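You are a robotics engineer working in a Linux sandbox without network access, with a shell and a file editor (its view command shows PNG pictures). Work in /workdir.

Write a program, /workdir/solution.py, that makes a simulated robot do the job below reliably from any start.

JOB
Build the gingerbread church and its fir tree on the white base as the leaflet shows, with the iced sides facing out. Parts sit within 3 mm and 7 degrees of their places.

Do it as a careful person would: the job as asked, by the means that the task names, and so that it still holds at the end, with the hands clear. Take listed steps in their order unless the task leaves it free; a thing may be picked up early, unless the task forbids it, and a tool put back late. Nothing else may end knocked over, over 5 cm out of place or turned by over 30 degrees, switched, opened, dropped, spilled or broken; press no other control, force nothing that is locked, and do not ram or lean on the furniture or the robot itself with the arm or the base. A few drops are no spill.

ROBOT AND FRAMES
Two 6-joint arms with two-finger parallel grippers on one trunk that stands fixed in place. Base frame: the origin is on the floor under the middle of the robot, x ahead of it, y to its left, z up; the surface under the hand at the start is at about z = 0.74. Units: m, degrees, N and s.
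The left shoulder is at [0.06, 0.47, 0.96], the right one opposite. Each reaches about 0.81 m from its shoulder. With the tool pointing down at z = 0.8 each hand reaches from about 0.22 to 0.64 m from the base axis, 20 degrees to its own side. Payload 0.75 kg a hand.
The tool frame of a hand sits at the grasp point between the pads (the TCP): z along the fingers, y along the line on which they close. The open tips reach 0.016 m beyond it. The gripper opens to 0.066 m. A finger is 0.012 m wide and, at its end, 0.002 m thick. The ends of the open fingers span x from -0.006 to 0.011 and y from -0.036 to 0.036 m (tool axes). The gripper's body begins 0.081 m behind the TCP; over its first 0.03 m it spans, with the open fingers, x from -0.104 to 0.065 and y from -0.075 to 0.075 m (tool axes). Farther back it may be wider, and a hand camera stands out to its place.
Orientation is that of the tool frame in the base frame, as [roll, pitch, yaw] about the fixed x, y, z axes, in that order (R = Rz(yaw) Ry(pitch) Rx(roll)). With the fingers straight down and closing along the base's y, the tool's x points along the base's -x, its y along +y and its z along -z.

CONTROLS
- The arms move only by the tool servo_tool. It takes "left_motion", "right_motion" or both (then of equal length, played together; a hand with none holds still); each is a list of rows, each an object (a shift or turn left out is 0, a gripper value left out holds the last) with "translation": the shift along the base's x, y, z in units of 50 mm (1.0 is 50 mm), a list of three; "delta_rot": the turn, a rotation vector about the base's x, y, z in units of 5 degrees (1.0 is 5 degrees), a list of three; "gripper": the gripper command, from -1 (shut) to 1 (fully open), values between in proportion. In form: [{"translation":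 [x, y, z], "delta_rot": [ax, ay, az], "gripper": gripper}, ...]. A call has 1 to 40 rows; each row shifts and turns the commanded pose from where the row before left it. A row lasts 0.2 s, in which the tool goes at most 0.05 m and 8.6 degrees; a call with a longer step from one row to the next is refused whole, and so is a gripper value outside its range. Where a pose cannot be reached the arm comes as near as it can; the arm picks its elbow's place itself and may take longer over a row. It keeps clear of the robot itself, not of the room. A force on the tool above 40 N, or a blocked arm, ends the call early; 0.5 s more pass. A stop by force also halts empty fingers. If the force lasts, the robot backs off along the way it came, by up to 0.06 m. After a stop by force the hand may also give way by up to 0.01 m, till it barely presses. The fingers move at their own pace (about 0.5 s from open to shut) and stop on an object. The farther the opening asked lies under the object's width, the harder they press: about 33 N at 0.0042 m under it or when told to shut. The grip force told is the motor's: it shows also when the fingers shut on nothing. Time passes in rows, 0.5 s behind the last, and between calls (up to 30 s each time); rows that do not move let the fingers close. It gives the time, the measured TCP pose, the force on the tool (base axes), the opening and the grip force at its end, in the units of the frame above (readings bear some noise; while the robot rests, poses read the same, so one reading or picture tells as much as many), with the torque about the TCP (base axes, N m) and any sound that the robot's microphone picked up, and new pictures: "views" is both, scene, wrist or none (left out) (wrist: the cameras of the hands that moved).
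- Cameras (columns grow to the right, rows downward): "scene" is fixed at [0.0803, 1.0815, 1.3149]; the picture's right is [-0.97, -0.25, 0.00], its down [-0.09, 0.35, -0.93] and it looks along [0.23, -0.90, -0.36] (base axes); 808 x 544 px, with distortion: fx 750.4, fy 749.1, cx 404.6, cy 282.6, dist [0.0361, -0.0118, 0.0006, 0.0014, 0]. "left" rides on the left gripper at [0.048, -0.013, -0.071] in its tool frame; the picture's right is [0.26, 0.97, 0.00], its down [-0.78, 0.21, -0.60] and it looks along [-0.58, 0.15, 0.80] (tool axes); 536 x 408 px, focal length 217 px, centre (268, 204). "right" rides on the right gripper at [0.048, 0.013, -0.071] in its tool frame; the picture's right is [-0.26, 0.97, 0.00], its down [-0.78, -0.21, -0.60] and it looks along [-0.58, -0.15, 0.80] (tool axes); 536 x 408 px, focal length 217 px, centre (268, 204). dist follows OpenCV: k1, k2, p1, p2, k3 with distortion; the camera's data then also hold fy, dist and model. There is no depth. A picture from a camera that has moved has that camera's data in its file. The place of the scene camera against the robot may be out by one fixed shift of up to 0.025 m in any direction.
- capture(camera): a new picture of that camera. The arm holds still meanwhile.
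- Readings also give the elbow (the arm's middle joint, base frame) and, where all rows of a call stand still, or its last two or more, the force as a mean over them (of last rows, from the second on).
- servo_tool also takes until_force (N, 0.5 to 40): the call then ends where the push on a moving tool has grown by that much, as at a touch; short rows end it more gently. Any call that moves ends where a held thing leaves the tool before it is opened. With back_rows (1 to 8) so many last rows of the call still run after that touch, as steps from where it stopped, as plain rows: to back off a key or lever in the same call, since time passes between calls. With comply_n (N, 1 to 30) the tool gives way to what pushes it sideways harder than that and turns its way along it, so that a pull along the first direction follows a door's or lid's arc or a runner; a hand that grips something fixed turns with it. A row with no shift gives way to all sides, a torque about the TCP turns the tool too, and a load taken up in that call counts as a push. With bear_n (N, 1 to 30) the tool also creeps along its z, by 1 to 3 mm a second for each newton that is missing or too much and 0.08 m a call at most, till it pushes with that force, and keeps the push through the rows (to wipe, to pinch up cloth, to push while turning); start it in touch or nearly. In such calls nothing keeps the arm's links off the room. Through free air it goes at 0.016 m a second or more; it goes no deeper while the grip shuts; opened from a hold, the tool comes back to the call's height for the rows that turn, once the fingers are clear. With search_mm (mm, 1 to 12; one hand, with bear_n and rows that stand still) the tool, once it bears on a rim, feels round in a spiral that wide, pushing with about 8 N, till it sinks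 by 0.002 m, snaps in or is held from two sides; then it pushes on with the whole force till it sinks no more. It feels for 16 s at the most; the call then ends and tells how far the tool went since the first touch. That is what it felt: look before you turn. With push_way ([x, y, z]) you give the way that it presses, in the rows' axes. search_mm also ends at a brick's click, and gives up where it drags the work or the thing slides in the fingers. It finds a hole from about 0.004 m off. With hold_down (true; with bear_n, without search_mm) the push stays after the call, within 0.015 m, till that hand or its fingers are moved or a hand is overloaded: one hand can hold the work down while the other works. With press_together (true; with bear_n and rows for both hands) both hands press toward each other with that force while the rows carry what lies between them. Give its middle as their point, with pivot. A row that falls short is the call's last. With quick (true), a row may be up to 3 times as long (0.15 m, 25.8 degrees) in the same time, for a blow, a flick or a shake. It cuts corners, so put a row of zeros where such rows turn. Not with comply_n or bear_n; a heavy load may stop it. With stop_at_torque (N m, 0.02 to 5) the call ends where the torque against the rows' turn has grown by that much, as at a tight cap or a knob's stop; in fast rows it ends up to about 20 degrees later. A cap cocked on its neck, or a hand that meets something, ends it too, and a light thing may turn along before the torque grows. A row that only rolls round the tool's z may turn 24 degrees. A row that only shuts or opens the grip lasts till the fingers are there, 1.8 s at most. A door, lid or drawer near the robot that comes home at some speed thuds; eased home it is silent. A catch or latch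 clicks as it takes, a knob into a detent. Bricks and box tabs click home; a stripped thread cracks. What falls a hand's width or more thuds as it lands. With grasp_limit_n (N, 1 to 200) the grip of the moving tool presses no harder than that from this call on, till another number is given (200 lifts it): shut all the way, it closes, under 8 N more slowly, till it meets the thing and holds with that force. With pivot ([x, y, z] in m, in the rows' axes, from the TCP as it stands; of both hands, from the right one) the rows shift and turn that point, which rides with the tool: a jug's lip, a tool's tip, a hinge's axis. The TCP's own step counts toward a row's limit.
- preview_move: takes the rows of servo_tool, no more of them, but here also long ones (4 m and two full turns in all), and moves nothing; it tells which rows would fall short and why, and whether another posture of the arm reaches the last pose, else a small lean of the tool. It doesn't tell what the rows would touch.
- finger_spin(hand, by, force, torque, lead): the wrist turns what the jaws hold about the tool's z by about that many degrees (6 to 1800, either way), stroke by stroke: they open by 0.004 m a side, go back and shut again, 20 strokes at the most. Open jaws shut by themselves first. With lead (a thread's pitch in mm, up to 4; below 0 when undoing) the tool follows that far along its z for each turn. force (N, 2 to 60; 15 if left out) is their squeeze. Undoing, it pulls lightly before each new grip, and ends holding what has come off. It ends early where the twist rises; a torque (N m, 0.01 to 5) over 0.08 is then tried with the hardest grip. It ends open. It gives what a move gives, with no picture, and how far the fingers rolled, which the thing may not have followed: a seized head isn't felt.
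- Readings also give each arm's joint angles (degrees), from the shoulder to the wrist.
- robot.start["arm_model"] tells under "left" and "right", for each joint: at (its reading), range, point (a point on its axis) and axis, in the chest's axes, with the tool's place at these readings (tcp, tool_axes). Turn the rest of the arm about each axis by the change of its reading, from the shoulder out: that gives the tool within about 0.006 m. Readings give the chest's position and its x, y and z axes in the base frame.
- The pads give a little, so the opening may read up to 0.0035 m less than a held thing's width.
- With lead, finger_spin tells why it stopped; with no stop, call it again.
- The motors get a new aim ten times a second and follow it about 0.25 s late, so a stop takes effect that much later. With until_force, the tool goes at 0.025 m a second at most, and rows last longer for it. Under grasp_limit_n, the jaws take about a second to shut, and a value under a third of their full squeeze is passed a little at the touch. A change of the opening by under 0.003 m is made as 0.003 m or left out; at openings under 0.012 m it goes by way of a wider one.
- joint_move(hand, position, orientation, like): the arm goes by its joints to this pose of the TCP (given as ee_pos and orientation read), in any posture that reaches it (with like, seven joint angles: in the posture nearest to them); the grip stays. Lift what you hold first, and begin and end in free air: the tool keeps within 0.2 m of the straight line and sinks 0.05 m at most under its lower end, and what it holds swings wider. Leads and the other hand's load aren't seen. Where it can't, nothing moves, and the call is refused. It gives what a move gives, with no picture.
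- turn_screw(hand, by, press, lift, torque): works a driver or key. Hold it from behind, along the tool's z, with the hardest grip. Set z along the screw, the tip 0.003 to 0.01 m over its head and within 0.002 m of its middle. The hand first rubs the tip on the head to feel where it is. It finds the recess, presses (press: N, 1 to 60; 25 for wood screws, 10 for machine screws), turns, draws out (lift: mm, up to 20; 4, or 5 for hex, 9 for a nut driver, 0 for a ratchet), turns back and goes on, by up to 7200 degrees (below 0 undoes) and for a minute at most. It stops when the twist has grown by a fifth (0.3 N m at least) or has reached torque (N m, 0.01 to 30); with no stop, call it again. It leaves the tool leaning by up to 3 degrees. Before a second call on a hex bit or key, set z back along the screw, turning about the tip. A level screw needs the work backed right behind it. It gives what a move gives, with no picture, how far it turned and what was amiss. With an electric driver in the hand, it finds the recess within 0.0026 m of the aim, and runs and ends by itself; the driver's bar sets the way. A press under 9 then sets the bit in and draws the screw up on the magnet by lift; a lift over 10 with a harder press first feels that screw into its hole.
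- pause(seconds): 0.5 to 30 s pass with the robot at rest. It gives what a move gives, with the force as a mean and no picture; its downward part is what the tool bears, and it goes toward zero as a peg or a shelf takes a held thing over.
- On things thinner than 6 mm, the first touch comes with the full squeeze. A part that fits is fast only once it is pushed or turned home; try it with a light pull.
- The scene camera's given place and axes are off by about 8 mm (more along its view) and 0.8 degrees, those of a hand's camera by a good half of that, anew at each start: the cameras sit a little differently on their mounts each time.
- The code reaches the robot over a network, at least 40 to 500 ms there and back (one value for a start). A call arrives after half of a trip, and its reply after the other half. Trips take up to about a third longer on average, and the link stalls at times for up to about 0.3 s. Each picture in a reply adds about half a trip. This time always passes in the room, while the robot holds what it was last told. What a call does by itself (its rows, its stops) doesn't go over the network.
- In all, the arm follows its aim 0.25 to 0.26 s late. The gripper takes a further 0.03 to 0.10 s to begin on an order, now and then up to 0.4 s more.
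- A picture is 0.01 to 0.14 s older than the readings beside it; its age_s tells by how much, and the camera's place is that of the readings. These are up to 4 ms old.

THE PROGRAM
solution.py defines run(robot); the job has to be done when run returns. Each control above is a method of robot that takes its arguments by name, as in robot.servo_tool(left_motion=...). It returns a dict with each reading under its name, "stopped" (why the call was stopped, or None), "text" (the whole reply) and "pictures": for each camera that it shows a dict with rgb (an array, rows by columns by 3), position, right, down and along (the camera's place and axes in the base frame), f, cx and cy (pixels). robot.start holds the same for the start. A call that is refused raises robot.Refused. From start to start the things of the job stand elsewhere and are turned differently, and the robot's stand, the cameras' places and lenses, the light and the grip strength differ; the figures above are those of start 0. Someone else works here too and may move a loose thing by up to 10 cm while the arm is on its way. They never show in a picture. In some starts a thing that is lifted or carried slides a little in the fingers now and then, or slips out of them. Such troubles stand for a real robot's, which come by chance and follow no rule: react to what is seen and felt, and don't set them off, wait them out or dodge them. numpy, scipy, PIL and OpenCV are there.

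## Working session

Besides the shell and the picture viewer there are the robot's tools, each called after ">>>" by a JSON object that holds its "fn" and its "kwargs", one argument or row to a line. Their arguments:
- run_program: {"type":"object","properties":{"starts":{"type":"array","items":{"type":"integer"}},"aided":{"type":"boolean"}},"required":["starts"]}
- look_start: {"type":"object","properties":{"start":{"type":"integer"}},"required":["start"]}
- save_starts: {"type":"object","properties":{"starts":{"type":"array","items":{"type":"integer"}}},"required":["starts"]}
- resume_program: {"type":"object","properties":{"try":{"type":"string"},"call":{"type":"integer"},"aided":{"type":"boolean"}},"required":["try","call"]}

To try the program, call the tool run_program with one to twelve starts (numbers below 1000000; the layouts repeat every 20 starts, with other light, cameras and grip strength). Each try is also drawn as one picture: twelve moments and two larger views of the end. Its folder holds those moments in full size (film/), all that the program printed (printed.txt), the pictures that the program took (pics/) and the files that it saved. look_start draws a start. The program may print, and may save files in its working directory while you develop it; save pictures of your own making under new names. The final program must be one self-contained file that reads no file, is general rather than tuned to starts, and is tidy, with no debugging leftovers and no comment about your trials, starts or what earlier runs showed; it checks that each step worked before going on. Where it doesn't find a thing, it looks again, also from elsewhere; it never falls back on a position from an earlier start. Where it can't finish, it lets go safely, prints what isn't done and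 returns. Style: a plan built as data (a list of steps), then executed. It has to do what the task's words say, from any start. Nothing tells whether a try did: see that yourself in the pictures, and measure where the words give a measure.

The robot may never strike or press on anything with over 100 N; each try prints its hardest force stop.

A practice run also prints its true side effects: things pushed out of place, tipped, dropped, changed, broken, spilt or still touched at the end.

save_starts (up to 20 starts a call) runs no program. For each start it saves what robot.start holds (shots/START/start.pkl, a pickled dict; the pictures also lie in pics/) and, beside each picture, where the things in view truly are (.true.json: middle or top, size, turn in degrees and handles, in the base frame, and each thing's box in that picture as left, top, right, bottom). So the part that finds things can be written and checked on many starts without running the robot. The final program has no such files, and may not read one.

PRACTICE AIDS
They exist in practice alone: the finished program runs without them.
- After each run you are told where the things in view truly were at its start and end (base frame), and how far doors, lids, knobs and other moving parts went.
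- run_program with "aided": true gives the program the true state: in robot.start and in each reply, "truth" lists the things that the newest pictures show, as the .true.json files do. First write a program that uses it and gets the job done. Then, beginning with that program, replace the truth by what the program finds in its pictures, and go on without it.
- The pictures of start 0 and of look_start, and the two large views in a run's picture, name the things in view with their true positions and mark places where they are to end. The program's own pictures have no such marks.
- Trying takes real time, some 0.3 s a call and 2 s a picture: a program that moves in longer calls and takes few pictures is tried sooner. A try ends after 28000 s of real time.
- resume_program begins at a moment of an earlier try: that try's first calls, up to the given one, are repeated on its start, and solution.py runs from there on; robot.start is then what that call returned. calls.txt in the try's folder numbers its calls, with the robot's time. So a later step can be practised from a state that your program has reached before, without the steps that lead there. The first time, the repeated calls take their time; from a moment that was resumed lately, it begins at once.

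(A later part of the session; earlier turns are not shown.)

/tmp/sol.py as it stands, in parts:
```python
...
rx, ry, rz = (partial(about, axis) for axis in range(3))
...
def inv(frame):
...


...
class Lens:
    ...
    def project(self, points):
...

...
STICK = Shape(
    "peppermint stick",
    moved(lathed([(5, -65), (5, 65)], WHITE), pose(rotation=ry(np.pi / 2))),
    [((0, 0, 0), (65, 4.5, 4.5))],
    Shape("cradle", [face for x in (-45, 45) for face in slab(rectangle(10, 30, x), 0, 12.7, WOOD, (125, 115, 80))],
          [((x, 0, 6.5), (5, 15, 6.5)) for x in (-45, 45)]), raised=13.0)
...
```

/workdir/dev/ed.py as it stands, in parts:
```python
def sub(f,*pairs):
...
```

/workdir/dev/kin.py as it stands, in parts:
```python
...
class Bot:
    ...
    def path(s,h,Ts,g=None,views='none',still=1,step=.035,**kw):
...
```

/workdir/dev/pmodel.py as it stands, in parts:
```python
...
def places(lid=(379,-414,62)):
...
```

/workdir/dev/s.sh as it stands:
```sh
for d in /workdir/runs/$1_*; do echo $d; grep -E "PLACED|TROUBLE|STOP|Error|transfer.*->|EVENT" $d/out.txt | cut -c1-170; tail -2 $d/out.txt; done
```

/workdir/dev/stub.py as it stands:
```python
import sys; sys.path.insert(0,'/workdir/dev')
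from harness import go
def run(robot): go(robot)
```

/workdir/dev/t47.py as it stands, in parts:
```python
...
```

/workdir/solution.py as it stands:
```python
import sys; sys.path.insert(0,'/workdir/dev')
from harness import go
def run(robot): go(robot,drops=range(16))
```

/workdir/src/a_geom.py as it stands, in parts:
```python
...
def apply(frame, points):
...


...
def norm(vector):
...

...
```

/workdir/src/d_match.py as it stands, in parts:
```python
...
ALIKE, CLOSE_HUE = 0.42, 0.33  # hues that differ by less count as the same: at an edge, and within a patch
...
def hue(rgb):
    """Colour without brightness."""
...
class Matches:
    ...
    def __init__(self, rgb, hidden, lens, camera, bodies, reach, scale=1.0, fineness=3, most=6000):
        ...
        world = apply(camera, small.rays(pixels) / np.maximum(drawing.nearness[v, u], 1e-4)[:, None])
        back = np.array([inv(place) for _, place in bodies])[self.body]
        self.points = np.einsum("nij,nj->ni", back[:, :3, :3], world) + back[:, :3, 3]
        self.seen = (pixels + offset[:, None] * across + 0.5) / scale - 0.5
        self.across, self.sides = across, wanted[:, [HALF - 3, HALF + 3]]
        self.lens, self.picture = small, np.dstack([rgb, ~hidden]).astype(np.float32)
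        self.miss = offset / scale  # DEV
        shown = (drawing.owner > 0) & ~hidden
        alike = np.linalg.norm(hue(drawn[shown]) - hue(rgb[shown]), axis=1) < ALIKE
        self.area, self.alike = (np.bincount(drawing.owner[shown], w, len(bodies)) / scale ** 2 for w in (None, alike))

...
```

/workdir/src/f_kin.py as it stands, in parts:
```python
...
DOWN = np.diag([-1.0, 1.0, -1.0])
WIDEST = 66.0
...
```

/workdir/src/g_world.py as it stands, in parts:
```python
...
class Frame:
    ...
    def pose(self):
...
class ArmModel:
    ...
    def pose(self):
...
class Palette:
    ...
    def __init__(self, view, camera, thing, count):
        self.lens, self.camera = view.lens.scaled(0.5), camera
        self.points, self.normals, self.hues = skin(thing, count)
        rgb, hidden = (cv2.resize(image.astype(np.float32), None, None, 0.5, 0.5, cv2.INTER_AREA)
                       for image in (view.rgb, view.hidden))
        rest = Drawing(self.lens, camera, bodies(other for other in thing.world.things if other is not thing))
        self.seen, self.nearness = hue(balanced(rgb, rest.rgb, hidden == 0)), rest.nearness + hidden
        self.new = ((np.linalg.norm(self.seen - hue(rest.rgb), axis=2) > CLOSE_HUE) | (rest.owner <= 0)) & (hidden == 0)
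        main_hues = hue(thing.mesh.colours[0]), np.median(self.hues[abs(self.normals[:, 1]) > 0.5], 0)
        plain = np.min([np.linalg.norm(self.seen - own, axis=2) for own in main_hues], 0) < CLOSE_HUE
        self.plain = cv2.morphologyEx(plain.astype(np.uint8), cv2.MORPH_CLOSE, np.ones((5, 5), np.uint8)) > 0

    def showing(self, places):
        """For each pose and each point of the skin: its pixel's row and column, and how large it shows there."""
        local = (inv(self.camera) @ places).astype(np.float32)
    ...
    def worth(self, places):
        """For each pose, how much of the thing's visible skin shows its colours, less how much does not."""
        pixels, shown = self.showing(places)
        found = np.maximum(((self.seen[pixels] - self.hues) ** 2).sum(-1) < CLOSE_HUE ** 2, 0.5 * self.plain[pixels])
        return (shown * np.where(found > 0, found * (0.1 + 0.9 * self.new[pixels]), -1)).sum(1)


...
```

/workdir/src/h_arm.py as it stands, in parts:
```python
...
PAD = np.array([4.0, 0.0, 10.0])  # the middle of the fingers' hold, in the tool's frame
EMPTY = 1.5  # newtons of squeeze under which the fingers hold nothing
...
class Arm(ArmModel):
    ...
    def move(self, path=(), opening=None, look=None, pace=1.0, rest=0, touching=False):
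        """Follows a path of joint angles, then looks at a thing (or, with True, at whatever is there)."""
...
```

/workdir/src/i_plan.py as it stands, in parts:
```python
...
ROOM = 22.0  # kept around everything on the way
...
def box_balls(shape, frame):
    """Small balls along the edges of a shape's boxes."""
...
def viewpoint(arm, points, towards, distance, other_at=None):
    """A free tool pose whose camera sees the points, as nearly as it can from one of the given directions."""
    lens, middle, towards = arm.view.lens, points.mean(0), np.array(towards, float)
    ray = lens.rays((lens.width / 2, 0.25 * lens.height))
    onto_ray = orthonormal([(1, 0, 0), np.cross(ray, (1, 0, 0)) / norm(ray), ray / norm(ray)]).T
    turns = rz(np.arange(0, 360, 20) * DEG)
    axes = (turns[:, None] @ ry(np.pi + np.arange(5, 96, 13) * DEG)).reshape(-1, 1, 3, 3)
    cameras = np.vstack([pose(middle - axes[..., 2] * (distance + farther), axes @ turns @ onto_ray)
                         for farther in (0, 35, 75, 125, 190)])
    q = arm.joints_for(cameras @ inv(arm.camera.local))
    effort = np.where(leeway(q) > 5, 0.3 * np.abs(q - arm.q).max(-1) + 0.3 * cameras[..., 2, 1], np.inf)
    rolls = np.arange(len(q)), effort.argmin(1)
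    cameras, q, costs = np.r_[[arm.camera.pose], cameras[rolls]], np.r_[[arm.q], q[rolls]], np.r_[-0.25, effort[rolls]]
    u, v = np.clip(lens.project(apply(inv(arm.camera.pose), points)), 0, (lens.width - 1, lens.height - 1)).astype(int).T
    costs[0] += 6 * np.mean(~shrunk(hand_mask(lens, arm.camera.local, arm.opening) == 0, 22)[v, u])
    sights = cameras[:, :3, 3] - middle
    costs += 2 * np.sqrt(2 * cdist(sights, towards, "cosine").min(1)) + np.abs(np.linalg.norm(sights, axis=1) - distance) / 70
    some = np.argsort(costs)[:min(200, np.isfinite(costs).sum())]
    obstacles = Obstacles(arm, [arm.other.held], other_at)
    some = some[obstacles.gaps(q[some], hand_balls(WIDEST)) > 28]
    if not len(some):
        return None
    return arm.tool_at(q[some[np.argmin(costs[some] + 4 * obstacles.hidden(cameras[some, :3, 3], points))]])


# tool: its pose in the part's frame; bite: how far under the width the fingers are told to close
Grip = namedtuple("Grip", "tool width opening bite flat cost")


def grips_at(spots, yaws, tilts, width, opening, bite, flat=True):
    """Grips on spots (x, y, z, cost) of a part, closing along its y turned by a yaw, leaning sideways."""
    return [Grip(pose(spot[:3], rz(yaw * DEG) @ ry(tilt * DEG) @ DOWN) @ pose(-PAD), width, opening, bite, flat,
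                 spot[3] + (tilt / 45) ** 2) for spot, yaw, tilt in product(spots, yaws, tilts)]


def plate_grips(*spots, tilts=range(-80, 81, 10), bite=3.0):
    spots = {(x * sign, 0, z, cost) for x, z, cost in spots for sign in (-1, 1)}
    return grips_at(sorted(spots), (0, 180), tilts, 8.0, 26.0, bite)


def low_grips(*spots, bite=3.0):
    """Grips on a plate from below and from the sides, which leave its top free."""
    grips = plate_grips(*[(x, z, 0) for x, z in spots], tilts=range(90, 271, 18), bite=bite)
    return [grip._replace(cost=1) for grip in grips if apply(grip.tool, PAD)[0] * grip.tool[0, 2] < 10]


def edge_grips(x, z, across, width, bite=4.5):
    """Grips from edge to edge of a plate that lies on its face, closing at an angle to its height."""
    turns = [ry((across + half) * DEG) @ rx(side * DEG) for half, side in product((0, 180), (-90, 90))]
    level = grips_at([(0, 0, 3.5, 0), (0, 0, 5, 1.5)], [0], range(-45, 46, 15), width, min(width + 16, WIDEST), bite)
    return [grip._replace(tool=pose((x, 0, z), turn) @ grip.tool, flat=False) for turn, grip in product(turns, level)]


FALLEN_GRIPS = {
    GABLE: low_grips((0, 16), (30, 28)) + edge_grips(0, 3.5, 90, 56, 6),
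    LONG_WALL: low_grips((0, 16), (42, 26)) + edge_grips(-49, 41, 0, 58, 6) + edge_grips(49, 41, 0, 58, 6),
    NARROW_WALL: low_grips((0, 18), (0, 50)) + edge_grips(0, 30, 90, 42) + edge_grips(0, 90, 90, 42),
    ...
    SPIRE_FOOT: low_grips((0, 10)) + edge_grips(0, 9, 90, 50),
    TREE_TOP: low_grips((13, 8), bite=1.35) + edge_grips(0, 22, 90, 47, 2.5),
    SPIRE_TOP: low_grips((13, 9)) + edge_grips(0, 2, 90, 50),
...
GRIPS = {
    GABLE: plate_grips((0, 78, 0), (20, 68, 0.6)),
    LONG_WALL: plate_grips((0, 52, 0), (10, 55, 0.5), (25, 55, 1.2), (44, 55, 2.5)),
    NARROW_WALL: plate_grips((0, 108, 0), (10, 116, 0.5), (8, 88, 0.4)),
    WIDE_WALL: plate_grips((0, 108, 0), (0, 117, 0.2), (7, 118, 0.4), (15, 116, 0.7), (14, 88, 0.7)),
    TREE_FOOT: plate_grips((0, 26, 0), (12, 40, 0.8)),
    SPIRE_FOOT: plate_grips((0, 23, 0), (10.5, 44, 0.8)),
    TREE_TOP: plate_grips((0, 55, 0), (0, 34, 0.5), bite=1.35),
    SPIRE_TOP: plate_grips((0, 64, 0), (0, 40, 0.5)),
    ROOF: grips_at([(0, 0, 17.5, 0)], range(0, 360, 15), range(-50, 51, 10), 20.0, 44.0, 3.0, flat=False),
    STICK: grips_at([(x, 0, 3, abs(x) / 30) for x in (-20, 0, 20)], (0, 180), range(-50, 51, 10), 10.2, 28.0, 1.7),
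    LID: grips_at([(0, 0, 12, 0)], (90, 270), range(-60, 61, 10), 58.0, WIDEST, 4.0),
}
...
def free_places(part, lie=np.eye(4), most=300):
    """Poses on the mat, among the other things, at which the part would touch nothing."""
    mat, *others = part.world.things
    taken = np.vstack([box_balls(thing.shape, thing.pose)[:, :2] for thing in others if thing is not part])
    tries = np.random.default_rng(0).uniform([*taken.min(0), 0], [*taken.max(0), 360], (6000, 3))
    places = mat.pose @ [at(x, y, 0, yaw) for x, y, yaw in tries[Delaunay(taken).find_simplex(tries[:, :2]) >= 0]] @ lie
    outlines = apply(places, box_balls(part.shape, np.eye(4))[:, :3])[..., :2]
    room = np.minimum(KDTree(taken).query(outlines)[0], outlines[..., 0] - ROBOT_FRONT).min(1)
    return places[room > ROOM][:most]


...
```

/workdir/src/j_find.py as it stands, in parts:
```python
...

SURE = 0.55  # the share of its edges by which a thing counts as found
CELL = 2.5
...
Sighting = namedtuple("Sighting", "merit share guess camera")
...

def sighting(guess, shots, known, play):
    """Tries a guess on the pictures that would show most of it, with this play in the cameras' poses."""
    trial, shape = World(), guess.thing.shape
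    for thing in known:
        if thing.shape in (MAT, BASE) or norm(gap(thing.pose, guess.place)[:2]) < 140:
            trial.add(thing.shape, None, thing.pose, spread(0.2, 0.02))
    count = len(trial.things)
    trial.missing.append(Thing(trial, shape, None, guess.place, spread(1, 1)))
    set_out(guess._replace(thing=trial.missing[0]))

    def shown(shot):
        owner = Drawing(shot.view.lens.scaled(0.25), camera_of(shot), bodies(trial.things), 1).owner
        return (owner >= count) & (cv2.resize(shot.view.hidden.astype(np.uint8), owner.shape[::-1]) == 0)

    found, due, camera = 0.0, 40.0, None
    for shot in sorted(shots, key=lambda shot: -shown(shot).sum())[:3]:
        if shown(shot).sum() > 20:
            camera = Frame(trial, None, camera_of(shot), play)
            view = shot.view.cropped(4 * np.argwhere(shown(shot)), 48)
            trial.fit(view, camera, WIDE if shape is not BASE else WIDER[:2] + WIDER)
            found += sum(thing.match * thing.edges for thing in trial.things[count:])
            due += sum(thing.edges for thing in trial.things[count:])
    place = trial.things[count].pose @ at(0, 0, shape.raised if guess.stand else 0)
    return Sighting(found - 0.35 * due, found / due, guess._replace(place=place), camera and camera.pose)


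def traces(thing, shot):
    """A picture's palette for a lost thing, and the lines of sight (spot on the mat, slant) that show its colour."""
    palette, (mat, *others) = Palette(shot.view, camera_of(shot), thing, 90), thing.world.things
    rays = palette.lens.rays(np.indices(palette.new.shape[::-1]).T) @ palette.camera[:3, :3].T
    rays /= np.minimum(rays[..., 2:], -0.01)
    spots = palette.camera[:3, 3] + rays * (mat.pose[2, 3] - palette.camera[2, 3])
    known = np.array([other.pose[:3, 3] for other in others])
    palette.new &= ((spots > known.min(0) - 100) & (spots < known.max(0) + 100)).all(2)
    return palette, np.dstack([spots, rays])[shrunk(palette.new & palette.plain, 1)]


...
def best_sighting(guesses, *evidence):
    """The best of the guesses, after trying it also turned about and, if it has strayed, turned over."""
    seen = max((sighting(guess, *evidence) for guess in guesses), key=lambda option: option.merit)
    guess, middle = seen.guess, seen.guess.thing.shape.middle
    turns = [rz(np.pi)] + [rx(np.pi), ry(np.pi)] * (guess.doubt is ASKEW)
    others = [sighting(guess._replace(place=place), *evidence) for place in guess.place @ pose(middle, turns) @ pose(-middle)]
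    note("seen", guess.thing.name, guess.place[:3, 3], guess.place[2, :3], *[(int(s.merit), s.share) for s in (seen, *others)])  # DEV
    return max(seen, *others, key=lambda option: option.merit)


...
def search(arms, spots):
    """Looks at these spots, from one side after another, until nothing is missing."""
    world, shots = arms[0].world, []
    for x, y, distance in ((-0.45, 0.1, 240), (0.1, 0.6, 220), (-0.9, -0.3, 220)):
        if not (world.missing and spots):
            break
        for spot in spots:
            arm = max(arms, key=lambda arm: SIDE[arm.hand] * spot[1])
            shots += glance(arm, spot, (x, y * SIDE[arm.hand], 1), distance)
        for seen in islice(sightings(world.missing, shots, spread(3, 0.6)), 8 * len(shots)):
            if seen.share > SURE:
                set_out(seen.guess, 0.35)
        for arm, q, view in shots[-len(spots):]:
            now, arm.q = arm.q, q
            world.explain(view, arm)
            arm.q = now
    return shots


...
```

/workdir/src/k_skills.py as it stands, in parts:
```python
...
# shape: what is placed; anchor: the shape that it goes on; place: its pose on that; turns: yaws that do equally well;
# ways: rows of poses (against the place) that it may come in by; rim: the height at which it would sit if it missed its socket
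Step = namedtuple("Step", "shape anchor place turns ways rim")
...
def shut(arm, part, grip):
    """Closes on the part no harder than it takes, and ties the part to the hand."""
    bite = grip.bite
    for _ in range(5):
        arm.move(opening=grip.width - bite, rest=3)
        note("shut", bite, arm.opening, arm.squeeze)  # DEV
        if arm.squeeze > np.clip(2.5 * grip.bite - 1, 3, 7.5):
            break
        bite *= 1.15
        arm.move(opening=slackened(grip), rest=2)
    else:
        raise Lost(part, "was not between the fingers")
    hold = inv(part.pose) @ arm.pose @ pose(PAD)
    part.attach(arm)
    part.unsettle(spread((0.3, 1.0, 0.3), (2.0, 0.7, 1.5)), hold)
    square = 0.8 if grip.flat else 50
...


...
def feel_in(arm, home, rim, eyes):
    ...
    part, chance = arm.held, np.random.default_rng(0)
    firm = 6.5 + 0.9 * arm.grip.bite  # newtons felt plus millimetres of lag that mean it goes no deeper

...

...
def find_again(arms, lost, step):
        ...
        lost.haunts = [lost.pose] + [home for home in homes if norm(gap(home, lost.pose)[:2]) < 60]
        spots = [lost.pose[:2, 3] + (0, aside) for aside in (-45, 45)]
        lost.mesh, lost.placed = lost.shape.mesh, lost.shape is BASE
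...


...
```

View /tmp/m.png

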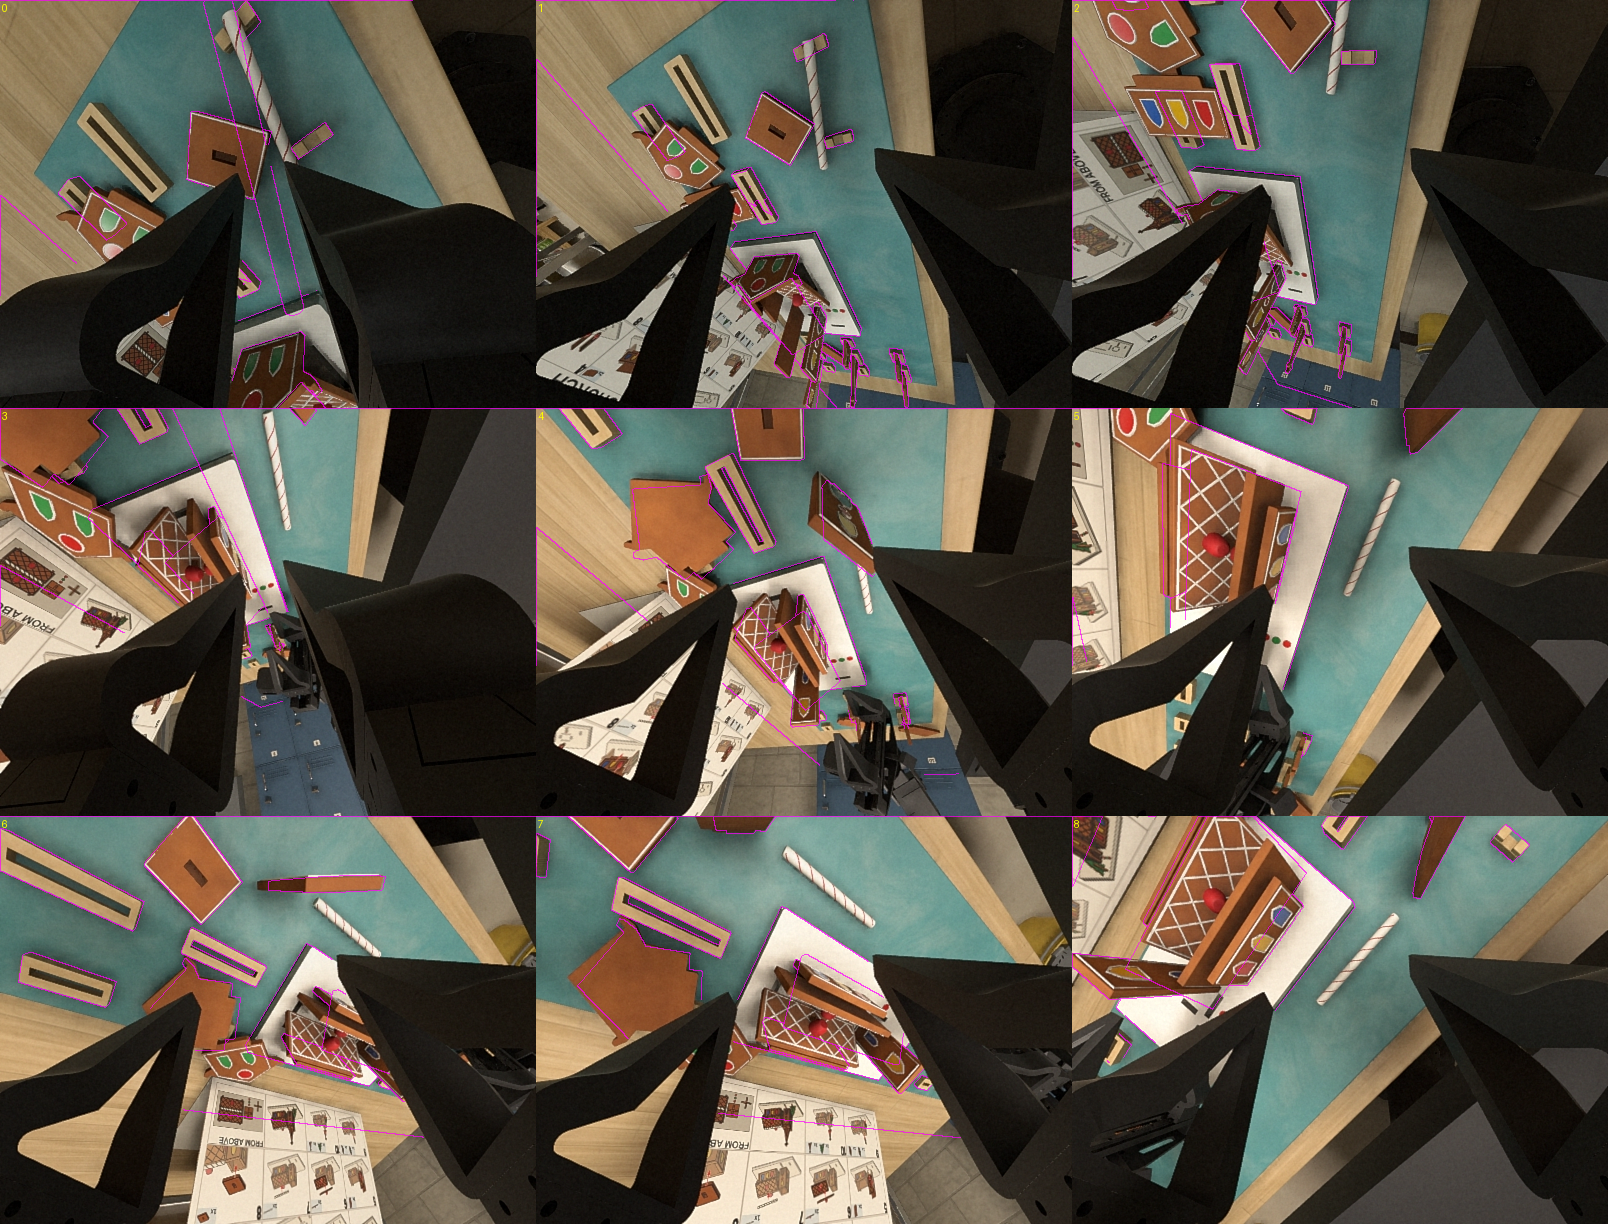

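```bash
cd /workdir && cp -r src /tmp/src_020 && cat > /tmp/e1.py <<'EOF'
import sys; sys.path.insert(0,'/workdir/dev')
from ed import *
sub('src/g_world.py',
'''        main_hues = hue(thing.mesh.colours[0]), np.median(self.hues[abs(self.normals[:, 1]) > 0.5], 0)
        plain = np.min([np.linalg.norm(self.seen - own, axis=2) for own in main_hues], 0) < CLOSE_HUE
        self.plain = cv2.morphologyEx(plain.astype(np.uint8), cv2.MORPH_CLOSE, np.ones((5, 5), np.uint8)) > 0
''','''        main_hues = hue(thing.mesh.colours[0]), np.median(self.hues[abs(self.normals[:, 1]) > 0.5], 0)
        own, ground = (np.min([np.linalg.norm(self.seen - one, axis=2) for one in hues], 0)
                       for hues in (main_hues, hue(np.array([TEAL, WOOD]))))
        self.tolerance = np.minimum(CLOSE_HUE, 2 * ground).astype(np.float32)
        self.plain = cv2.morphologyEx(np.uint8(own < self.tolerance), cv2.MORPH_CLOSE, np.ones((5, 5), np.uint8)) > 0
''',
'''        found = np.maximum(((self.seen[pixels] - self.hues) ** 2).sum(-1) < CLOSE_HUE ** 2, 0.5 * self.plain[pixels])
''','''        alike = ((self.seen[pixels] - self.hues) ** 2).sum(-1) < self.tolerance[pixels] ** 2
        found = np.maximum(alike, 0.5 * self.plain[pixels])
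''')
sub('src/j_find.py',
'(spots < known.max(0) + 100)','(spots < known.max(0) + (30, 100, 100))',
'''def sighting(guess, shots, known, play):''','''def clashes(shape, place, things):
    """Whether a shape at this place would lie largely inside one of the things."""
    points = box_balls(shape, place)[:, :3]
    outside = (np.abs(apply(inv(thing.pose), points)[:, None] - thing.shape.boxes[:, 0]) - thing.shape.boxes[:, 1]
               for thing in things if thing.shape in GRIPS)
    return any(np.mean(own.max(2).min(1) < 0) > 0.4 for own in outside)


def sighting(guess, shots, known, play):''',
'''    return Sighting(found - 0.35''','''    found *= not clashes(shape, place, known)
    return Sighting(found - 0.35''',
'''            if seen.share > SURE:''','''            if seen.share > SURE or seen.merit > PLENTY:''',
'''SURE = 0.55  # the share of its edges by which a thing counts as found''','''SURE, PLENTY = 0.55, 400  # a thing counts as found by this share of its edge points, or by this surplus of them''')
sub('src/i_plan.py',
'''# tool: its pose in the part's frame; bite: how far under the width the fingers are told to close
Grip = namedtuple("Grip", "tool width opening bite flat cost")


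def grips_at(spots, yaws, tilts, width, opening, bite, flat=True):
    """Grips on spots (x, y, z, cost) of a part, closing along its y turned by a yaw, leaning sideways."""
    return [Grip(pose(spot[:3], rz(yaw * DEG) @ ry(tilt * DEG) @ DOWN) @ pose(-PAD), width, opening, bite, flat,
                 spot[3] + (tilt / 45) ** 2) for spot, yaw, tilt in product(spots, yaws, tilts)]


def plate_grips(*spots, tilts=range(-80, 81, 10), bite=3.0):
    spots = {(x * sign, 0, z, cost) for x, z, cost in spots for sign in (-1, 1)}
    return grips_at(sorted(spots), (0, 180), tilts, 8.0, 26.0, bite)


def low_grips(*spots, bite=3.0):
    """Grips on a plate from below and from the sides, which leave its top free."""
    grips = plate_grips(*[(x, z, 0) for x, z in spots], tilts=range(90, 271, 18), bite=bite)
''','''# tool: its pose in the part's frame; bite: how far under the width the fingers close; force: the least squeeze wanted
Grip = namedtuple("Grip", "tool width opening bite force flat cost")
FIRM, LIGHT = (3.1, 20.0), (1.35, 3.0)  # bite and force for a plate


def grips_at(spots, yaws, tilts, width, opening, squeeze, flat=True):
    """Grips on spots (x, y, z, cost) of a part, closing along its y turned by a yaw, leaning sideways."""
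    return [Grip(pose(spot[:3], rz(yaw * DEG) @ ry(tilt * DEG) @ DOWN) @ pose(-PAD), width, opening, *squeeze, flat,
                 spot[3] + (tilt / 45) ** 2) for spot, yaw, tilt in product(spots, yaws, tilts)]


def plate_grips(*spots, tilts=range(-80, 81, 10), squeeze=FIRM):
    spots = {(x * sign, 0, z, cost) for x, z, cost in spots for sign in (-1, 1)}
    return grips_at(sorted(spots), (0, 180), tilts, 8.0, 26.0, squeeze)


def low_grips(*spots, squeeze=FIRM):
    """Grips on a plate from below and from the sides, which leave its top free."""
    grips = plate_grips(*[(x, z, 0) for x, z in spots], tilts=range(90, 271, 18), squeeze=squeeze)
''',
'''def edge_grips(x, z, across, width, bite=4.5):''','''def edge_grips(x, z, across, width, squeeze=(5.5, 12.0)):''',
'''    level = grips_at([(0, 0, 3.5, 0), (0, 0, 5, 1.5)], [0], range(-45, 46, 15), width, min(width + 16, WIDEST), bite)
''','''    spots, opening = [(0, 0, 3.5, 0), (0, 0, 5, 1.5)], min(width + 16, WIDEST)
    level = grips_at(spots, [0], range(-45, 46, 15), width, opening, squeeze)
''',
'edge_grips(0, 3.5, 90, 56, 6)','edge_grips(0, 3.5, 90, 56)',
'edge_grips(-49, 41, 0, 58, 6) + edge_grips(49, 41, 0, 58, 6)','edge_grips(-49, 41, 0, 58) + edge_grips(49, 41, 0, 58)',
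'low_grips((13, 8), bite=1.35) + edge_grips(0, 22, 90, 47, 2.5)','low_grips((13, 8), squeeze=LIGHT) + edge_grips(0, 22, 90, 47, (2.5, 4.0))',
'(0, 34, 0.5), bite=1.35)','(0, 34, 0.5), squeeze=LIGHT)',
'20.0, 44.0, 3.0, flat=False)','20.0, 44.0, (4.3, 17.0), flat=False)',
'''STICK: grips_at([(x, 0, 3, abs(x) / 30) for x in (-20, 0, 20)], (0, 180), range(-50, 51, 10), 10.2, 28.0, 1.7),''',
'''STICK: grips_at([(0, 0, 3, 0), (-20, 0, 3, 0.7), (20, 0, 3, 0.7)], (0, 180), range(-50, 51, 10), 10.2, 28.0,
                    (1.75, 3.5)),''',
'58.0, WIDEST, 4.0)','58.0, WIDEST, (5.5, 16.0))')
sub('src/k_skills.py',
'''    for _ in range(5):
        arm.move(opening=grip.width - bite, rest=3)''','''    for allowance in (1, 0.8, 0.5, 0):
        arm.move(opening=grip.width - bite, rest=3)''',
'''        if arm.squeeze > np.clip(2.5 * grip.bite - 1, 3, 7.5):
            break
        bite *= 1.15
''','''        if arm.squeeze > max(allowance * grip.force, 2 * EMPTY):
            break
        bite += min(0.1 + (1.1 * grip.force - arm.squeeze) / 8, 0.3 * grip.bite)
''',
'firm = 6.5 + 0.9 * arm.grip.bite','firm = 7.4 + 0.09 * arm.grip.force',
'''        spots = [lost.pose[:2, 3] + (0, aside) for aside in (-45, 45)]''','''        spots = [lost.pose[:2, 3] + aside for aside in ((0, -70), (50, 0), (0, 70), (-50, 0))]''')
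EOF
python /tmp/e1.py && cd dev && python t47.py 020_start25 stick 197 198; python t47.py 020_start40 stick 234 235;  python t47.py 020_start40 stick 234 235 236 237
```

```text
2.9s [([0.358, -0.318, 0.761], -104.0, 33)]
[ 364. -316.  750.] [ 0.81 -0.15 -0.56] 0.83 -> [ 364. -315.  754.] [ 0.77 -0.23 -0.6 ] 0.8 154 0.73
[ 365. -316.  749.] [ 0.58 -0.14  0.81] 0.59 -> [ 364. -315.  755.] [ 0.63 -0.07  0.77] 0.63 151 0.73
[ 364. -317.  751.] [-0.9   0.18  0.39] 0.92 -> [ 365. -315.  749.] [-0.9   0.18  0.4 ] 0.92 162 0.73
2.7s [([0.336, -0.157, 0.755], 88.0, 158)]
[ 335. -156.  755.] [-0.6   0.01  0.8 ] 0.6 -> [ 335. -157.  754.] [-0.75  0.    0.66] 0.75 121 0.67
[ 334. -157.  754.] [ 0.85 -0.03  0.53] 0.85 -> [ 335. -156.  755.] [ 0.69 -0.03  0.72] 0.69 126 0.68
[ 335. -156.  759.] [-0.78  0.   -0.63] -0.78 -> [ 334. -156.  758.] [-0.85  0.   -0.53] -0.85 125 0.68
5.6s [([0.336, -0.157, 0.755], 88.0, 158)]
[ 335. -157.  755.] [ 0.78 -0.01  0.63] 0.78 -> [ 335. -156.  757.] [0.55 0.01 0.83] 0.55 339 0.75
[ 335. -156.  754.] [-0.51 -0.    0.86] -0.51 -> [ 334. -156.  757.] [-0.65  0.03  0.76] -0.65 316 0.73
[ 335. -157.  756.] [ 0.95 -0.04  0.31] 0.95 -> [ 335. -156.  757.] [ 0.8 -0.   0.6] 0.8 336 0.75
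```

```bash
cd /workdir && cat > /tmp/e2.py <<'EOF'
import sys; sys.path.insert(0,'/workdir/dev')
from ed import *
sub('src/j_find.py',
'''    found *= not clashes(shape, place, known)
''','''    if shape is STICK:
        place = place @ pose(rotation=rx(-np.arctan2(place[2, 1], place[2, 2])))
    found *= not clashes(shape, place, known)
''',
'''    others = [sighting(guess._replace(place=place), *evidence) for place in guess.place @ pose(middle, turns) @ pose(-middle)]
''','''    places = guess.place @ pose(middle, turns) @ pose(-middle)
    others = [sighting(guess._replace(place=place), *evidence) for place in places]
''')
sub('src/d_match.py',
'''        alike = np.linalg.norm(hue(drawn[shown]) - hue(rgb[shown]), axis=1) < ALIKE
''','''        own, bare = (np.linalg.norm(hue(rgb[shown]) - hue(colour), axis=1) for colour in (drawn[shown], drawing.ground))
        alike = own < np.minimum(ALIKE, 2 * bare)
''')
sub('src/i_plan.py',
'''    return places[room > ROOM][:most]''','''    return places[room >= min(ROOM, room.max())][:most]''',
'''    u, v = np.clip(lens.project(apply(inv(arm.camera.pose), points)), 0, (lens.width - 1, lens.height - 1)).astype(int).T
''','''    pixels = lens.project(apply(inv(arm.camera.pose), points))
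    u, v = np.clip(pixels, 0, (lens.width - 1, lens.height - 1)).astype(int).T
''',
'''    costs += 2 * np.sqrt(2 * cdist(sights, towards, "cosine").min(1)) + np.abs(np.linalg.norm(sights, axis=1) - distance) / 70
''','''    costs += np.abs(np.linalg.norm(sights, axis=1) - distance) / 70
    costs += np.sqrt(8 * cdist(sights, towards, "cosine").min(1))
''')
sub('src/k_skills.py',
'''# ways: rows of poses (against the place) that it may come in by; rim: the height at which it would sit if it missed its socket''',
'''# ways: rows of poses (against the place) that it may come in by; rim: how high it would sit if it missed its socket''')
EOF
python /tmp/e2.py && python dev/build.py /tmp/sol.py && cd dev && cat t22.py | head -30; (time python t22.py 3 13 12) 2>&1 | cut -c1-150 | tail -60
```

```text
2205 lines; long: [] []
from harness import *
from fake import Fake
for s in map(int,sys.argv[1:]):
    f=Fake(s); w=World(); A=[Arm(f,w,h) for h in SIDE]; furnish(w,OFF[s],lidof(s)); A[0].other,A[1].other=A[::-1]; w.mat.extent=np.array([[241,-505],[569,389]])+OFF[s][:2]
    print('==',s,OFF[s][:2]); line=[]
    for st in PLAN:
        an=next(t for t in w.things if t.shape is st.anchor); P=[t for t in w.things if t.shape is st.shape and not t.placed]; t0=time.time()
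        try:
            m=best_transfer(A,P,ways_of(st,an)); p=m.part; line.append('%.1f'%m.cost)
            if m.cost>3: print('  ',fmt(m),'%.1fs'%(time.time()-t0))
        except Trouble as e: p=P[0]; print('  ',e)
        p.put(an,an.pose@st.place,spread(1,1)); p.placed=True
    print(*line)
== 3 [  0. -50.]
   3.7 narrow tower wall left [-10.   0. 116.] t50 0.2s
   3.9 narrow tower wall left [-8.  0. 88.] t50 -> right [  0.   0. 108.] t20 at [219.   1. 901.] 0.4s
   5.5 wide tower wall left [14.  0. 88.] t40 -> right [  7.   0. 118.] t30 at [201. -20. 894.] 0.6s
   5.4 spire foot left [10.  0. 44.] t20 -> right [ 0.  0. 23.] t50 at [220.   0. 962.] 0.5s
0.2 0.1 0.3 0.1 3.7 3.9 5.5 2.3 1.7 0.5 1.8 2.0 1.7 5.4 1.2 2.1
== 13 [ 50. -50.]
   7.5 narrow tower wall left [ 10.   0. 116.] t0 -> right [-10.   0. 116.] t80 at [162. -68. 934.] 0.4s
   4.6 narrow tower wall left [-8.  0. 88.] t50 -> right [  0.   0. 108.] t30 at [213.  -6. 901.] 0.3s
   7.5 wide tower wall left [14.  0. 88.] t40 -> right [  7.   0. 118.] t40 at [195. -28. 896.] 0.4s
   3.7 wide tower wall left [  7.   0. 118.] t40 0.2s
   6.0 spire foot left [10.  0. 44.] t10 -> right [ 0.  0. 23.] t60 at [223.  -3. 962.] 0.3s
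   3.3 spire top left [ 0.  0. 64.] t60 0.1s
0.5 0.3 0.6 0.2 7.5 4.6 7.5 3.7 1.8 0.4 1.6 2.4 1.9 6.0 1.5 3.3
== 12 [  0. 150.]
   4.8 gable wall right [-20.   0.  68.] t20 -> left [ 0.  0. 78.] t50 at [195.  30. 929.] 0.2s
   4.8 gable wall right [20.  0. 68.] t40 -> left [ 0.  0. 78.] t40 at [208.  16. 922.] 0.2s
   6.9 long wall right [44.  0. 55.] t70 -> left [10.  0. 55.] t10 at [290.  44. 936.] 1.0s
   4.9 roof left [ 0.  0. 18.] t10 -> left [ 0.  0. 18.] t50 at [281. 126. 750.] 6.9s
   6.2 tower lid right [ 0.  0. 12.] t10 -> left [ 0.  0. 12.] t0 at [302.   4. 750.] 2.0s
4.8 4.8 6.9 1.5 0.5 0.1 0.8 0.7 4.9 0.5 2.3 6.2 1.6 0.8 1.1 0.7

real	0m24.896s
user	0m24.169s
sys	0m0.708s
```

```bash
cd /workdir && cp dev/stub.py solution.py
```

```text
(no output)
```

>>> {"fn": "run_program", "kwargs": {
  "starts": [23,33],
  "aided": true
}}

```text
start 23: the program ran to its end; ended at 1130 s after 386 calls; force stops 0; side effects: none; picture: runs/021_start23/film.png
truly, at the start (base frame, m): gingerbread gable wall middle [0.53, -0.32, 0.802], turned -90.0 degrees; gingerbread gable wall middle [0.53, -0.465, 0.802], turned -90.0 degrees; gingerbread long wall middle [0.44, -0.335, 0.785], turned -90.0 degrees; gingerbread long wall middle [0.44, -0.475, 0.785], turned -90.0 degrees; gingerbread narrow tower wall middle [0.53, 0.29, 0.813], turned -90.0 degrees; gingerbread narrow tower wall middle [0.53, 0.205, 0.813], turned -90.0 degrees; gingerbread wide tower wall middle [0.53, 0.115, 0.813], turned -90.0 degrees; gingerbread wide tower wall middle [0.425, 0.275, 0.813], turned -90.0 degrees; gingerbread spire foot middle [0.425, 0.12, 0.779], turned -90.0 degrees; gingerbread spire top middle [0.425, 0.195, 0.804], turned -90.0 degrees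; gingerbread fir tree foot middle [0.315, 0.16, 0.777], turned -90.0 degrees; gingerbread fir tree top middle [0.315, 0.26, 0.787], turned -90.0 degrees; gingerbread roof middle [0.3, -0.2, 0.762], turned -90.0 degrees; gingerbread roof middle [0.3, -0.01, 0.762], turned -90.0 degrees; peppermint stick middle [0.295, -0.43, 0.763], turned -90.0 degrees; gingerbread tower lid middle [0.37, -0.452, 0.757], turned -167.0 degrees
truly, at the end (base frame, m): gingerbread gable wall middle [0.461, -0.219, 0.808], turned 0.0 degrees; gingerbread gable wall middle [0.461, -0.096, 0.808], turned -180.0 degrees; gingerbread long wall middle [0.419, -0.157, 0.791], turned -90.0 degrees; gingerbread narrow tower wall middle [0.461, -0.073, 0.819], turned 1.0 degrees; gingerbread narrow tower wall middle [0.46, -0.027, 0.819], turned -179.0 degrees; gingerbread wide tower wall middle [0.435, -0.05, 0.819], turned -90.0 degrees; gingerbread wide tower wall middle [0.487, -0.05, 0.82], turned 91.0 degrees; gingerbread spire foot middle [0.463, -0.049, 0.912], turned 1.0 degrees; gingerbread spire top middle [0.463, -0.049, 0.946], turned -89.0 degrees; gingerbread fir tree foot middle [0.415, 0.012, 0.783], turned 180.0 degrees; gingerbread fir tree top middle [0.415, 0.012, 0.805], turned 89.0 degrees; gingerbread roof middle [0.496, -0.158, 0.85], turned 90.0 degrees; gingerbread roof middle [0.426, -0.155, 0.85], turned 90.0 degrees; peppermint stick middle [0.461, -0.166, 0.867], turned -90.0 degrees; gingerbread tower lid middle [0.463, -0.049, 0.884], turned 91.0 degrees

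start 33: the program ran to its end; ended at 1358 s after 796 calls; force stops 0; side effects: church tower right is still touched; picture: runs/021_start33/film.png
truly, at the start (base frame, m): gingerbread gable wall middle [0.58, -0.32, 0.802], turned -90.0 degrees; gingerbread gable wall middle [0.58, -0.465, 0.802], turned -90.0 degrees; gingerbread long wall middle [0.49, -0.335, 0.785], turned -90.0 degrees; gingerbread long wall middle [0.49, -0.475, 0.785], turned -90.0 degrees; gingerbread narrow tower wall middle [0.58, 0.29, 0.813], turned -90.0 degrees; gingerbread narrow tower wall middle [0.58, 0.205, 0.813], turned -90.0 degrees; gingerbread wide tower wall middle [0.58, 0.115, 0.813], turned -90.0 degrees; gingerbread wide tower wall middle [0.475, 0.275, 0.813], turned -90.0 degrees; gingerbread spire foot middle [0.475, 0.12, 0.779], turned -90.0 degrees; gingerbread spire top middle [0.475, 0.195, 0.804], turned -90.0 degrees; gingerbread fir tree foot middle [0.365, 0.16, 0.777], turned -90.0 degrees; gingerbread fir tree top middle [0.365, 0.26, 0.787], turned -90.0 degrees; gingerbread roof middle [0.35, -0.2, 0.762], turned -90.0 degrees; gingerbread roof middle [0.35, -0.01, 0.762], turned -90.0 degrees; peppermint stick middle [0.345, -0.43, 0.763], turned -90.0 degrees; gingerbread tower lid middle [0.408, -0.449, 0.757], turned 142.0 degrees
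truly, at the end (base frame, m): gingerbread gable wall middle [0.511, -0.22, 0.808], turned -1.0 degrees; gingerbread gable wall middle [0.511, -0.098, 0.808], turned 180.0 degrees; gingerbread long wall middle [0.47, -0.158, 0.791], turned -91.0 degrees; gingerbread long wall middle [0.552, -0.159, 0.791], turned 90.0 degrees; gingerbread narrow tower wall middle [0.2, -0.478, 1.044], turned -174.0 degrees; gingerbread wide tower wall middle [0.58, 0.115, 0.813], turned -90.0 degrees; gingerbread wide tower wall middle [0.475, 0.275, 0.813], turned -90.0 degrees; gingerbread spire foot middle [0.475, 0.12, 0.779], turned -90.0 degrees; gingerbread spire top middle [0.475, 0.195, 0.804], turned -90.0 degrees; gingerbread fir tree foot middle [0.365, 0.16, 0.777], turned -90.0 degrees; gingerbread fir tree top middle [0.365, 0.26, 0.787], turned -90.0 degrees; gingerbread roof middle [0.35, -0.2, 0.762], turned -90.0 degrees; gingerbread roof middle [0.35, -0.01, 0.762], turned -90.0 degrees; peppermint stick middle [0.345, -0.43, 0.763], turned -90.0 degrees; gingerbread tower lid middle [0.408, -0.449, 0.757], turned 142.0 degrees
Stopped: the narrow tower wall was not between the fingers. Not in place: narrow tower wall, narrow tower wall, wide tower wall, wide tower wall, roof, roof, peppermint stick, tower lid, fir tree foot, spire foot, fir tree top, spire top
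```

```bash
cd /workdir && bash dev/s.sh 021
```

```text
/workdir/runs/021_start23
35 PLACED gable wall [-0.74 -0.19 -0.26 | -0.03 0.67 0.26] 0.34 0.72
56 PLACED gable wall [0.95 0.59 -0.64 | 0.21 -0.69 0.17] 0.82 0.74
77 PLACED long wall [1.08 0.65 0.21 | 0.59 -0.00 0.07] 1.14 0.60
99 PLACED long wall [-0.45 -0.10 -0.34 | -0.01 -0.37 0.07] 0.77 0.38
123 PLACED narrow tower wall [-0.82 0.68 0.41 | 0.15 -0.03 0.29] 1.08 0.33
123 transfer 3.9 narrow tower wall left [-8.  0. 88.] t50 -> right [  0.   0. 108.] t20 at [219.   1. 898.]
151 PLACED narrow tower wall [0.23 0.47 0.13 | 0.13 0.28 -0.18] 0.64 0.36
151 transfer 5.5 wide tower wall left [14.  0. 88.] t40 -> right [  7.   0. 118.] t30 at [201. -20. 891.]
180 PLACED wide tower wall [0.24 0.09 -0.25 | 0.23 0.11 0.20] 0.47 0.32
196 PLACED wide tower wall [-0.33 0.48 -0.20 | 0.26 0.28 0.29] 0.28 0.48
209 PLACED roof [-0.47 0.23 0.28 | -0.79 0.06 -0.04] 0.67 0.80
229 PLACED roof [-0.63 -0.80 0.03 | 0.61 0.02 0.03] 1.12 0.61
233 STOP False stopped in row 3 (right hand): the held thing left the tool; the commanded pose is now the measured one time: 681.5
234 TROUBLE the peppermint stick slipped out of the fingers
259 PLACED peppermint stick [-0.42 1.73 3.15 | 12.65 -1.83 -1.71] 3.61 2.50
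259 TROUBLE the peppermint stick sits 4 mm and 3 degrees off
275 PLACED peppermint stick [-0.06 -0.40 -0.37 | 1.18 -1.41 -0.08] 0.55 1.41
296 PLACED tower lid [1.18 -1.99 0.24 | -0.04 0.12 0.77] 2.33 0.78
313 PLACED fir tree foot [0.13 0.12 0.10 | 0.64 -0.35 -0.47] 0.22 0.87
313 transfer 5.4 spire foot left [-10.   0.  44.] t10 -> right [ 0.  0. 23.] t60 at [223.  -3. 961.]
342 PLACED spire foot [-1.76 -0.21 0.30 | -0.29 0.81 -0.05] 1.39 0.86
362 PLACED fir tree top [-0.12 0.27 0.14 | 0.25 0.57 -0.63] 0.30 0.88
381 PLACED spire top [1.12 -0.57 -0.58 | -0.64 -0.28 -1.23] 1.04 1.41
385 #165 r t1126/1979 gable wall 780 0.83 5814 0.90 | 0.88
385 over base 7496 0.98 0.82 roof 2788 0.86 0.84 fir tree top 203 1.00 0.78 fir tree foot 180 0.99 0.86 tower lid 0 0.00 0.00 roof 6444 0.97 0.93 spire foot 0 0.00 0.00 spire top 0 0.00 0.00 long wall 0 0.00 0.00 wide tower wall 268 1.00 0.76 wide tower wall 305 0.99 1.00 narrow tower wall 19 0.95 0.00 gable wall 55 0.89 1.00 narrow tower wall 611 0.99 0.82 gable wall 5814 0.90 0.83 long wall 32 0.97 0.00 peppermint stick 1022 0.96 0.61
/workdir/runs/021_start33
36 PLACED gable wall [-0.70 0.67 -0.34 | 0.24 1.33 -0.11] 0.77 1.36
171 PLACED gable wall [-2.08 0.98 -0.62 | 0.25 1.33 -0.16] 1.32 1.36
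192 PLACED long wall [-0.02 0.01 -0.23 | 0.65 -0.06 0.04] 0.46 0.65
218 PLACED long wall [-0.80 -0.47 -1.02 | -0.08 1.06 -0.30] 1.12 1.10
218 transfer 8.3 narrow tower wall left [ 10.   0. 116.] t0 -> right [-10.   0. 116.] t80 at [282.  -2. 918.]
337 TROUBLE the narrow tower wall does not go into its place
452 TROUBLE the narrow tower wall does not go into its place
564 TROUBLE the narrow tower wall does not go into its place
677 TROUBLE the narrow tower wall does not go into its place
776 TROUBLE the narrow tower wall does not go into its place
777 transfer 15.1 narrow tower wall right [-11.   1. 142.] t122 -> left [ 0.  0. 50.] t108 at [ 187. -102. 1027.]
792 TROUBLE the narrow tower wall was not between the fingers
793 #216 l t1342/2992 narrow tower wall 86 0.00 1110 0.77 | 0.70
794 #217 r t1344/3000 narrow tower wall 326 0.00 10478 0.65 | 0.04 -0.01 -0.04 0.00 0.01 0.31 0.00
```

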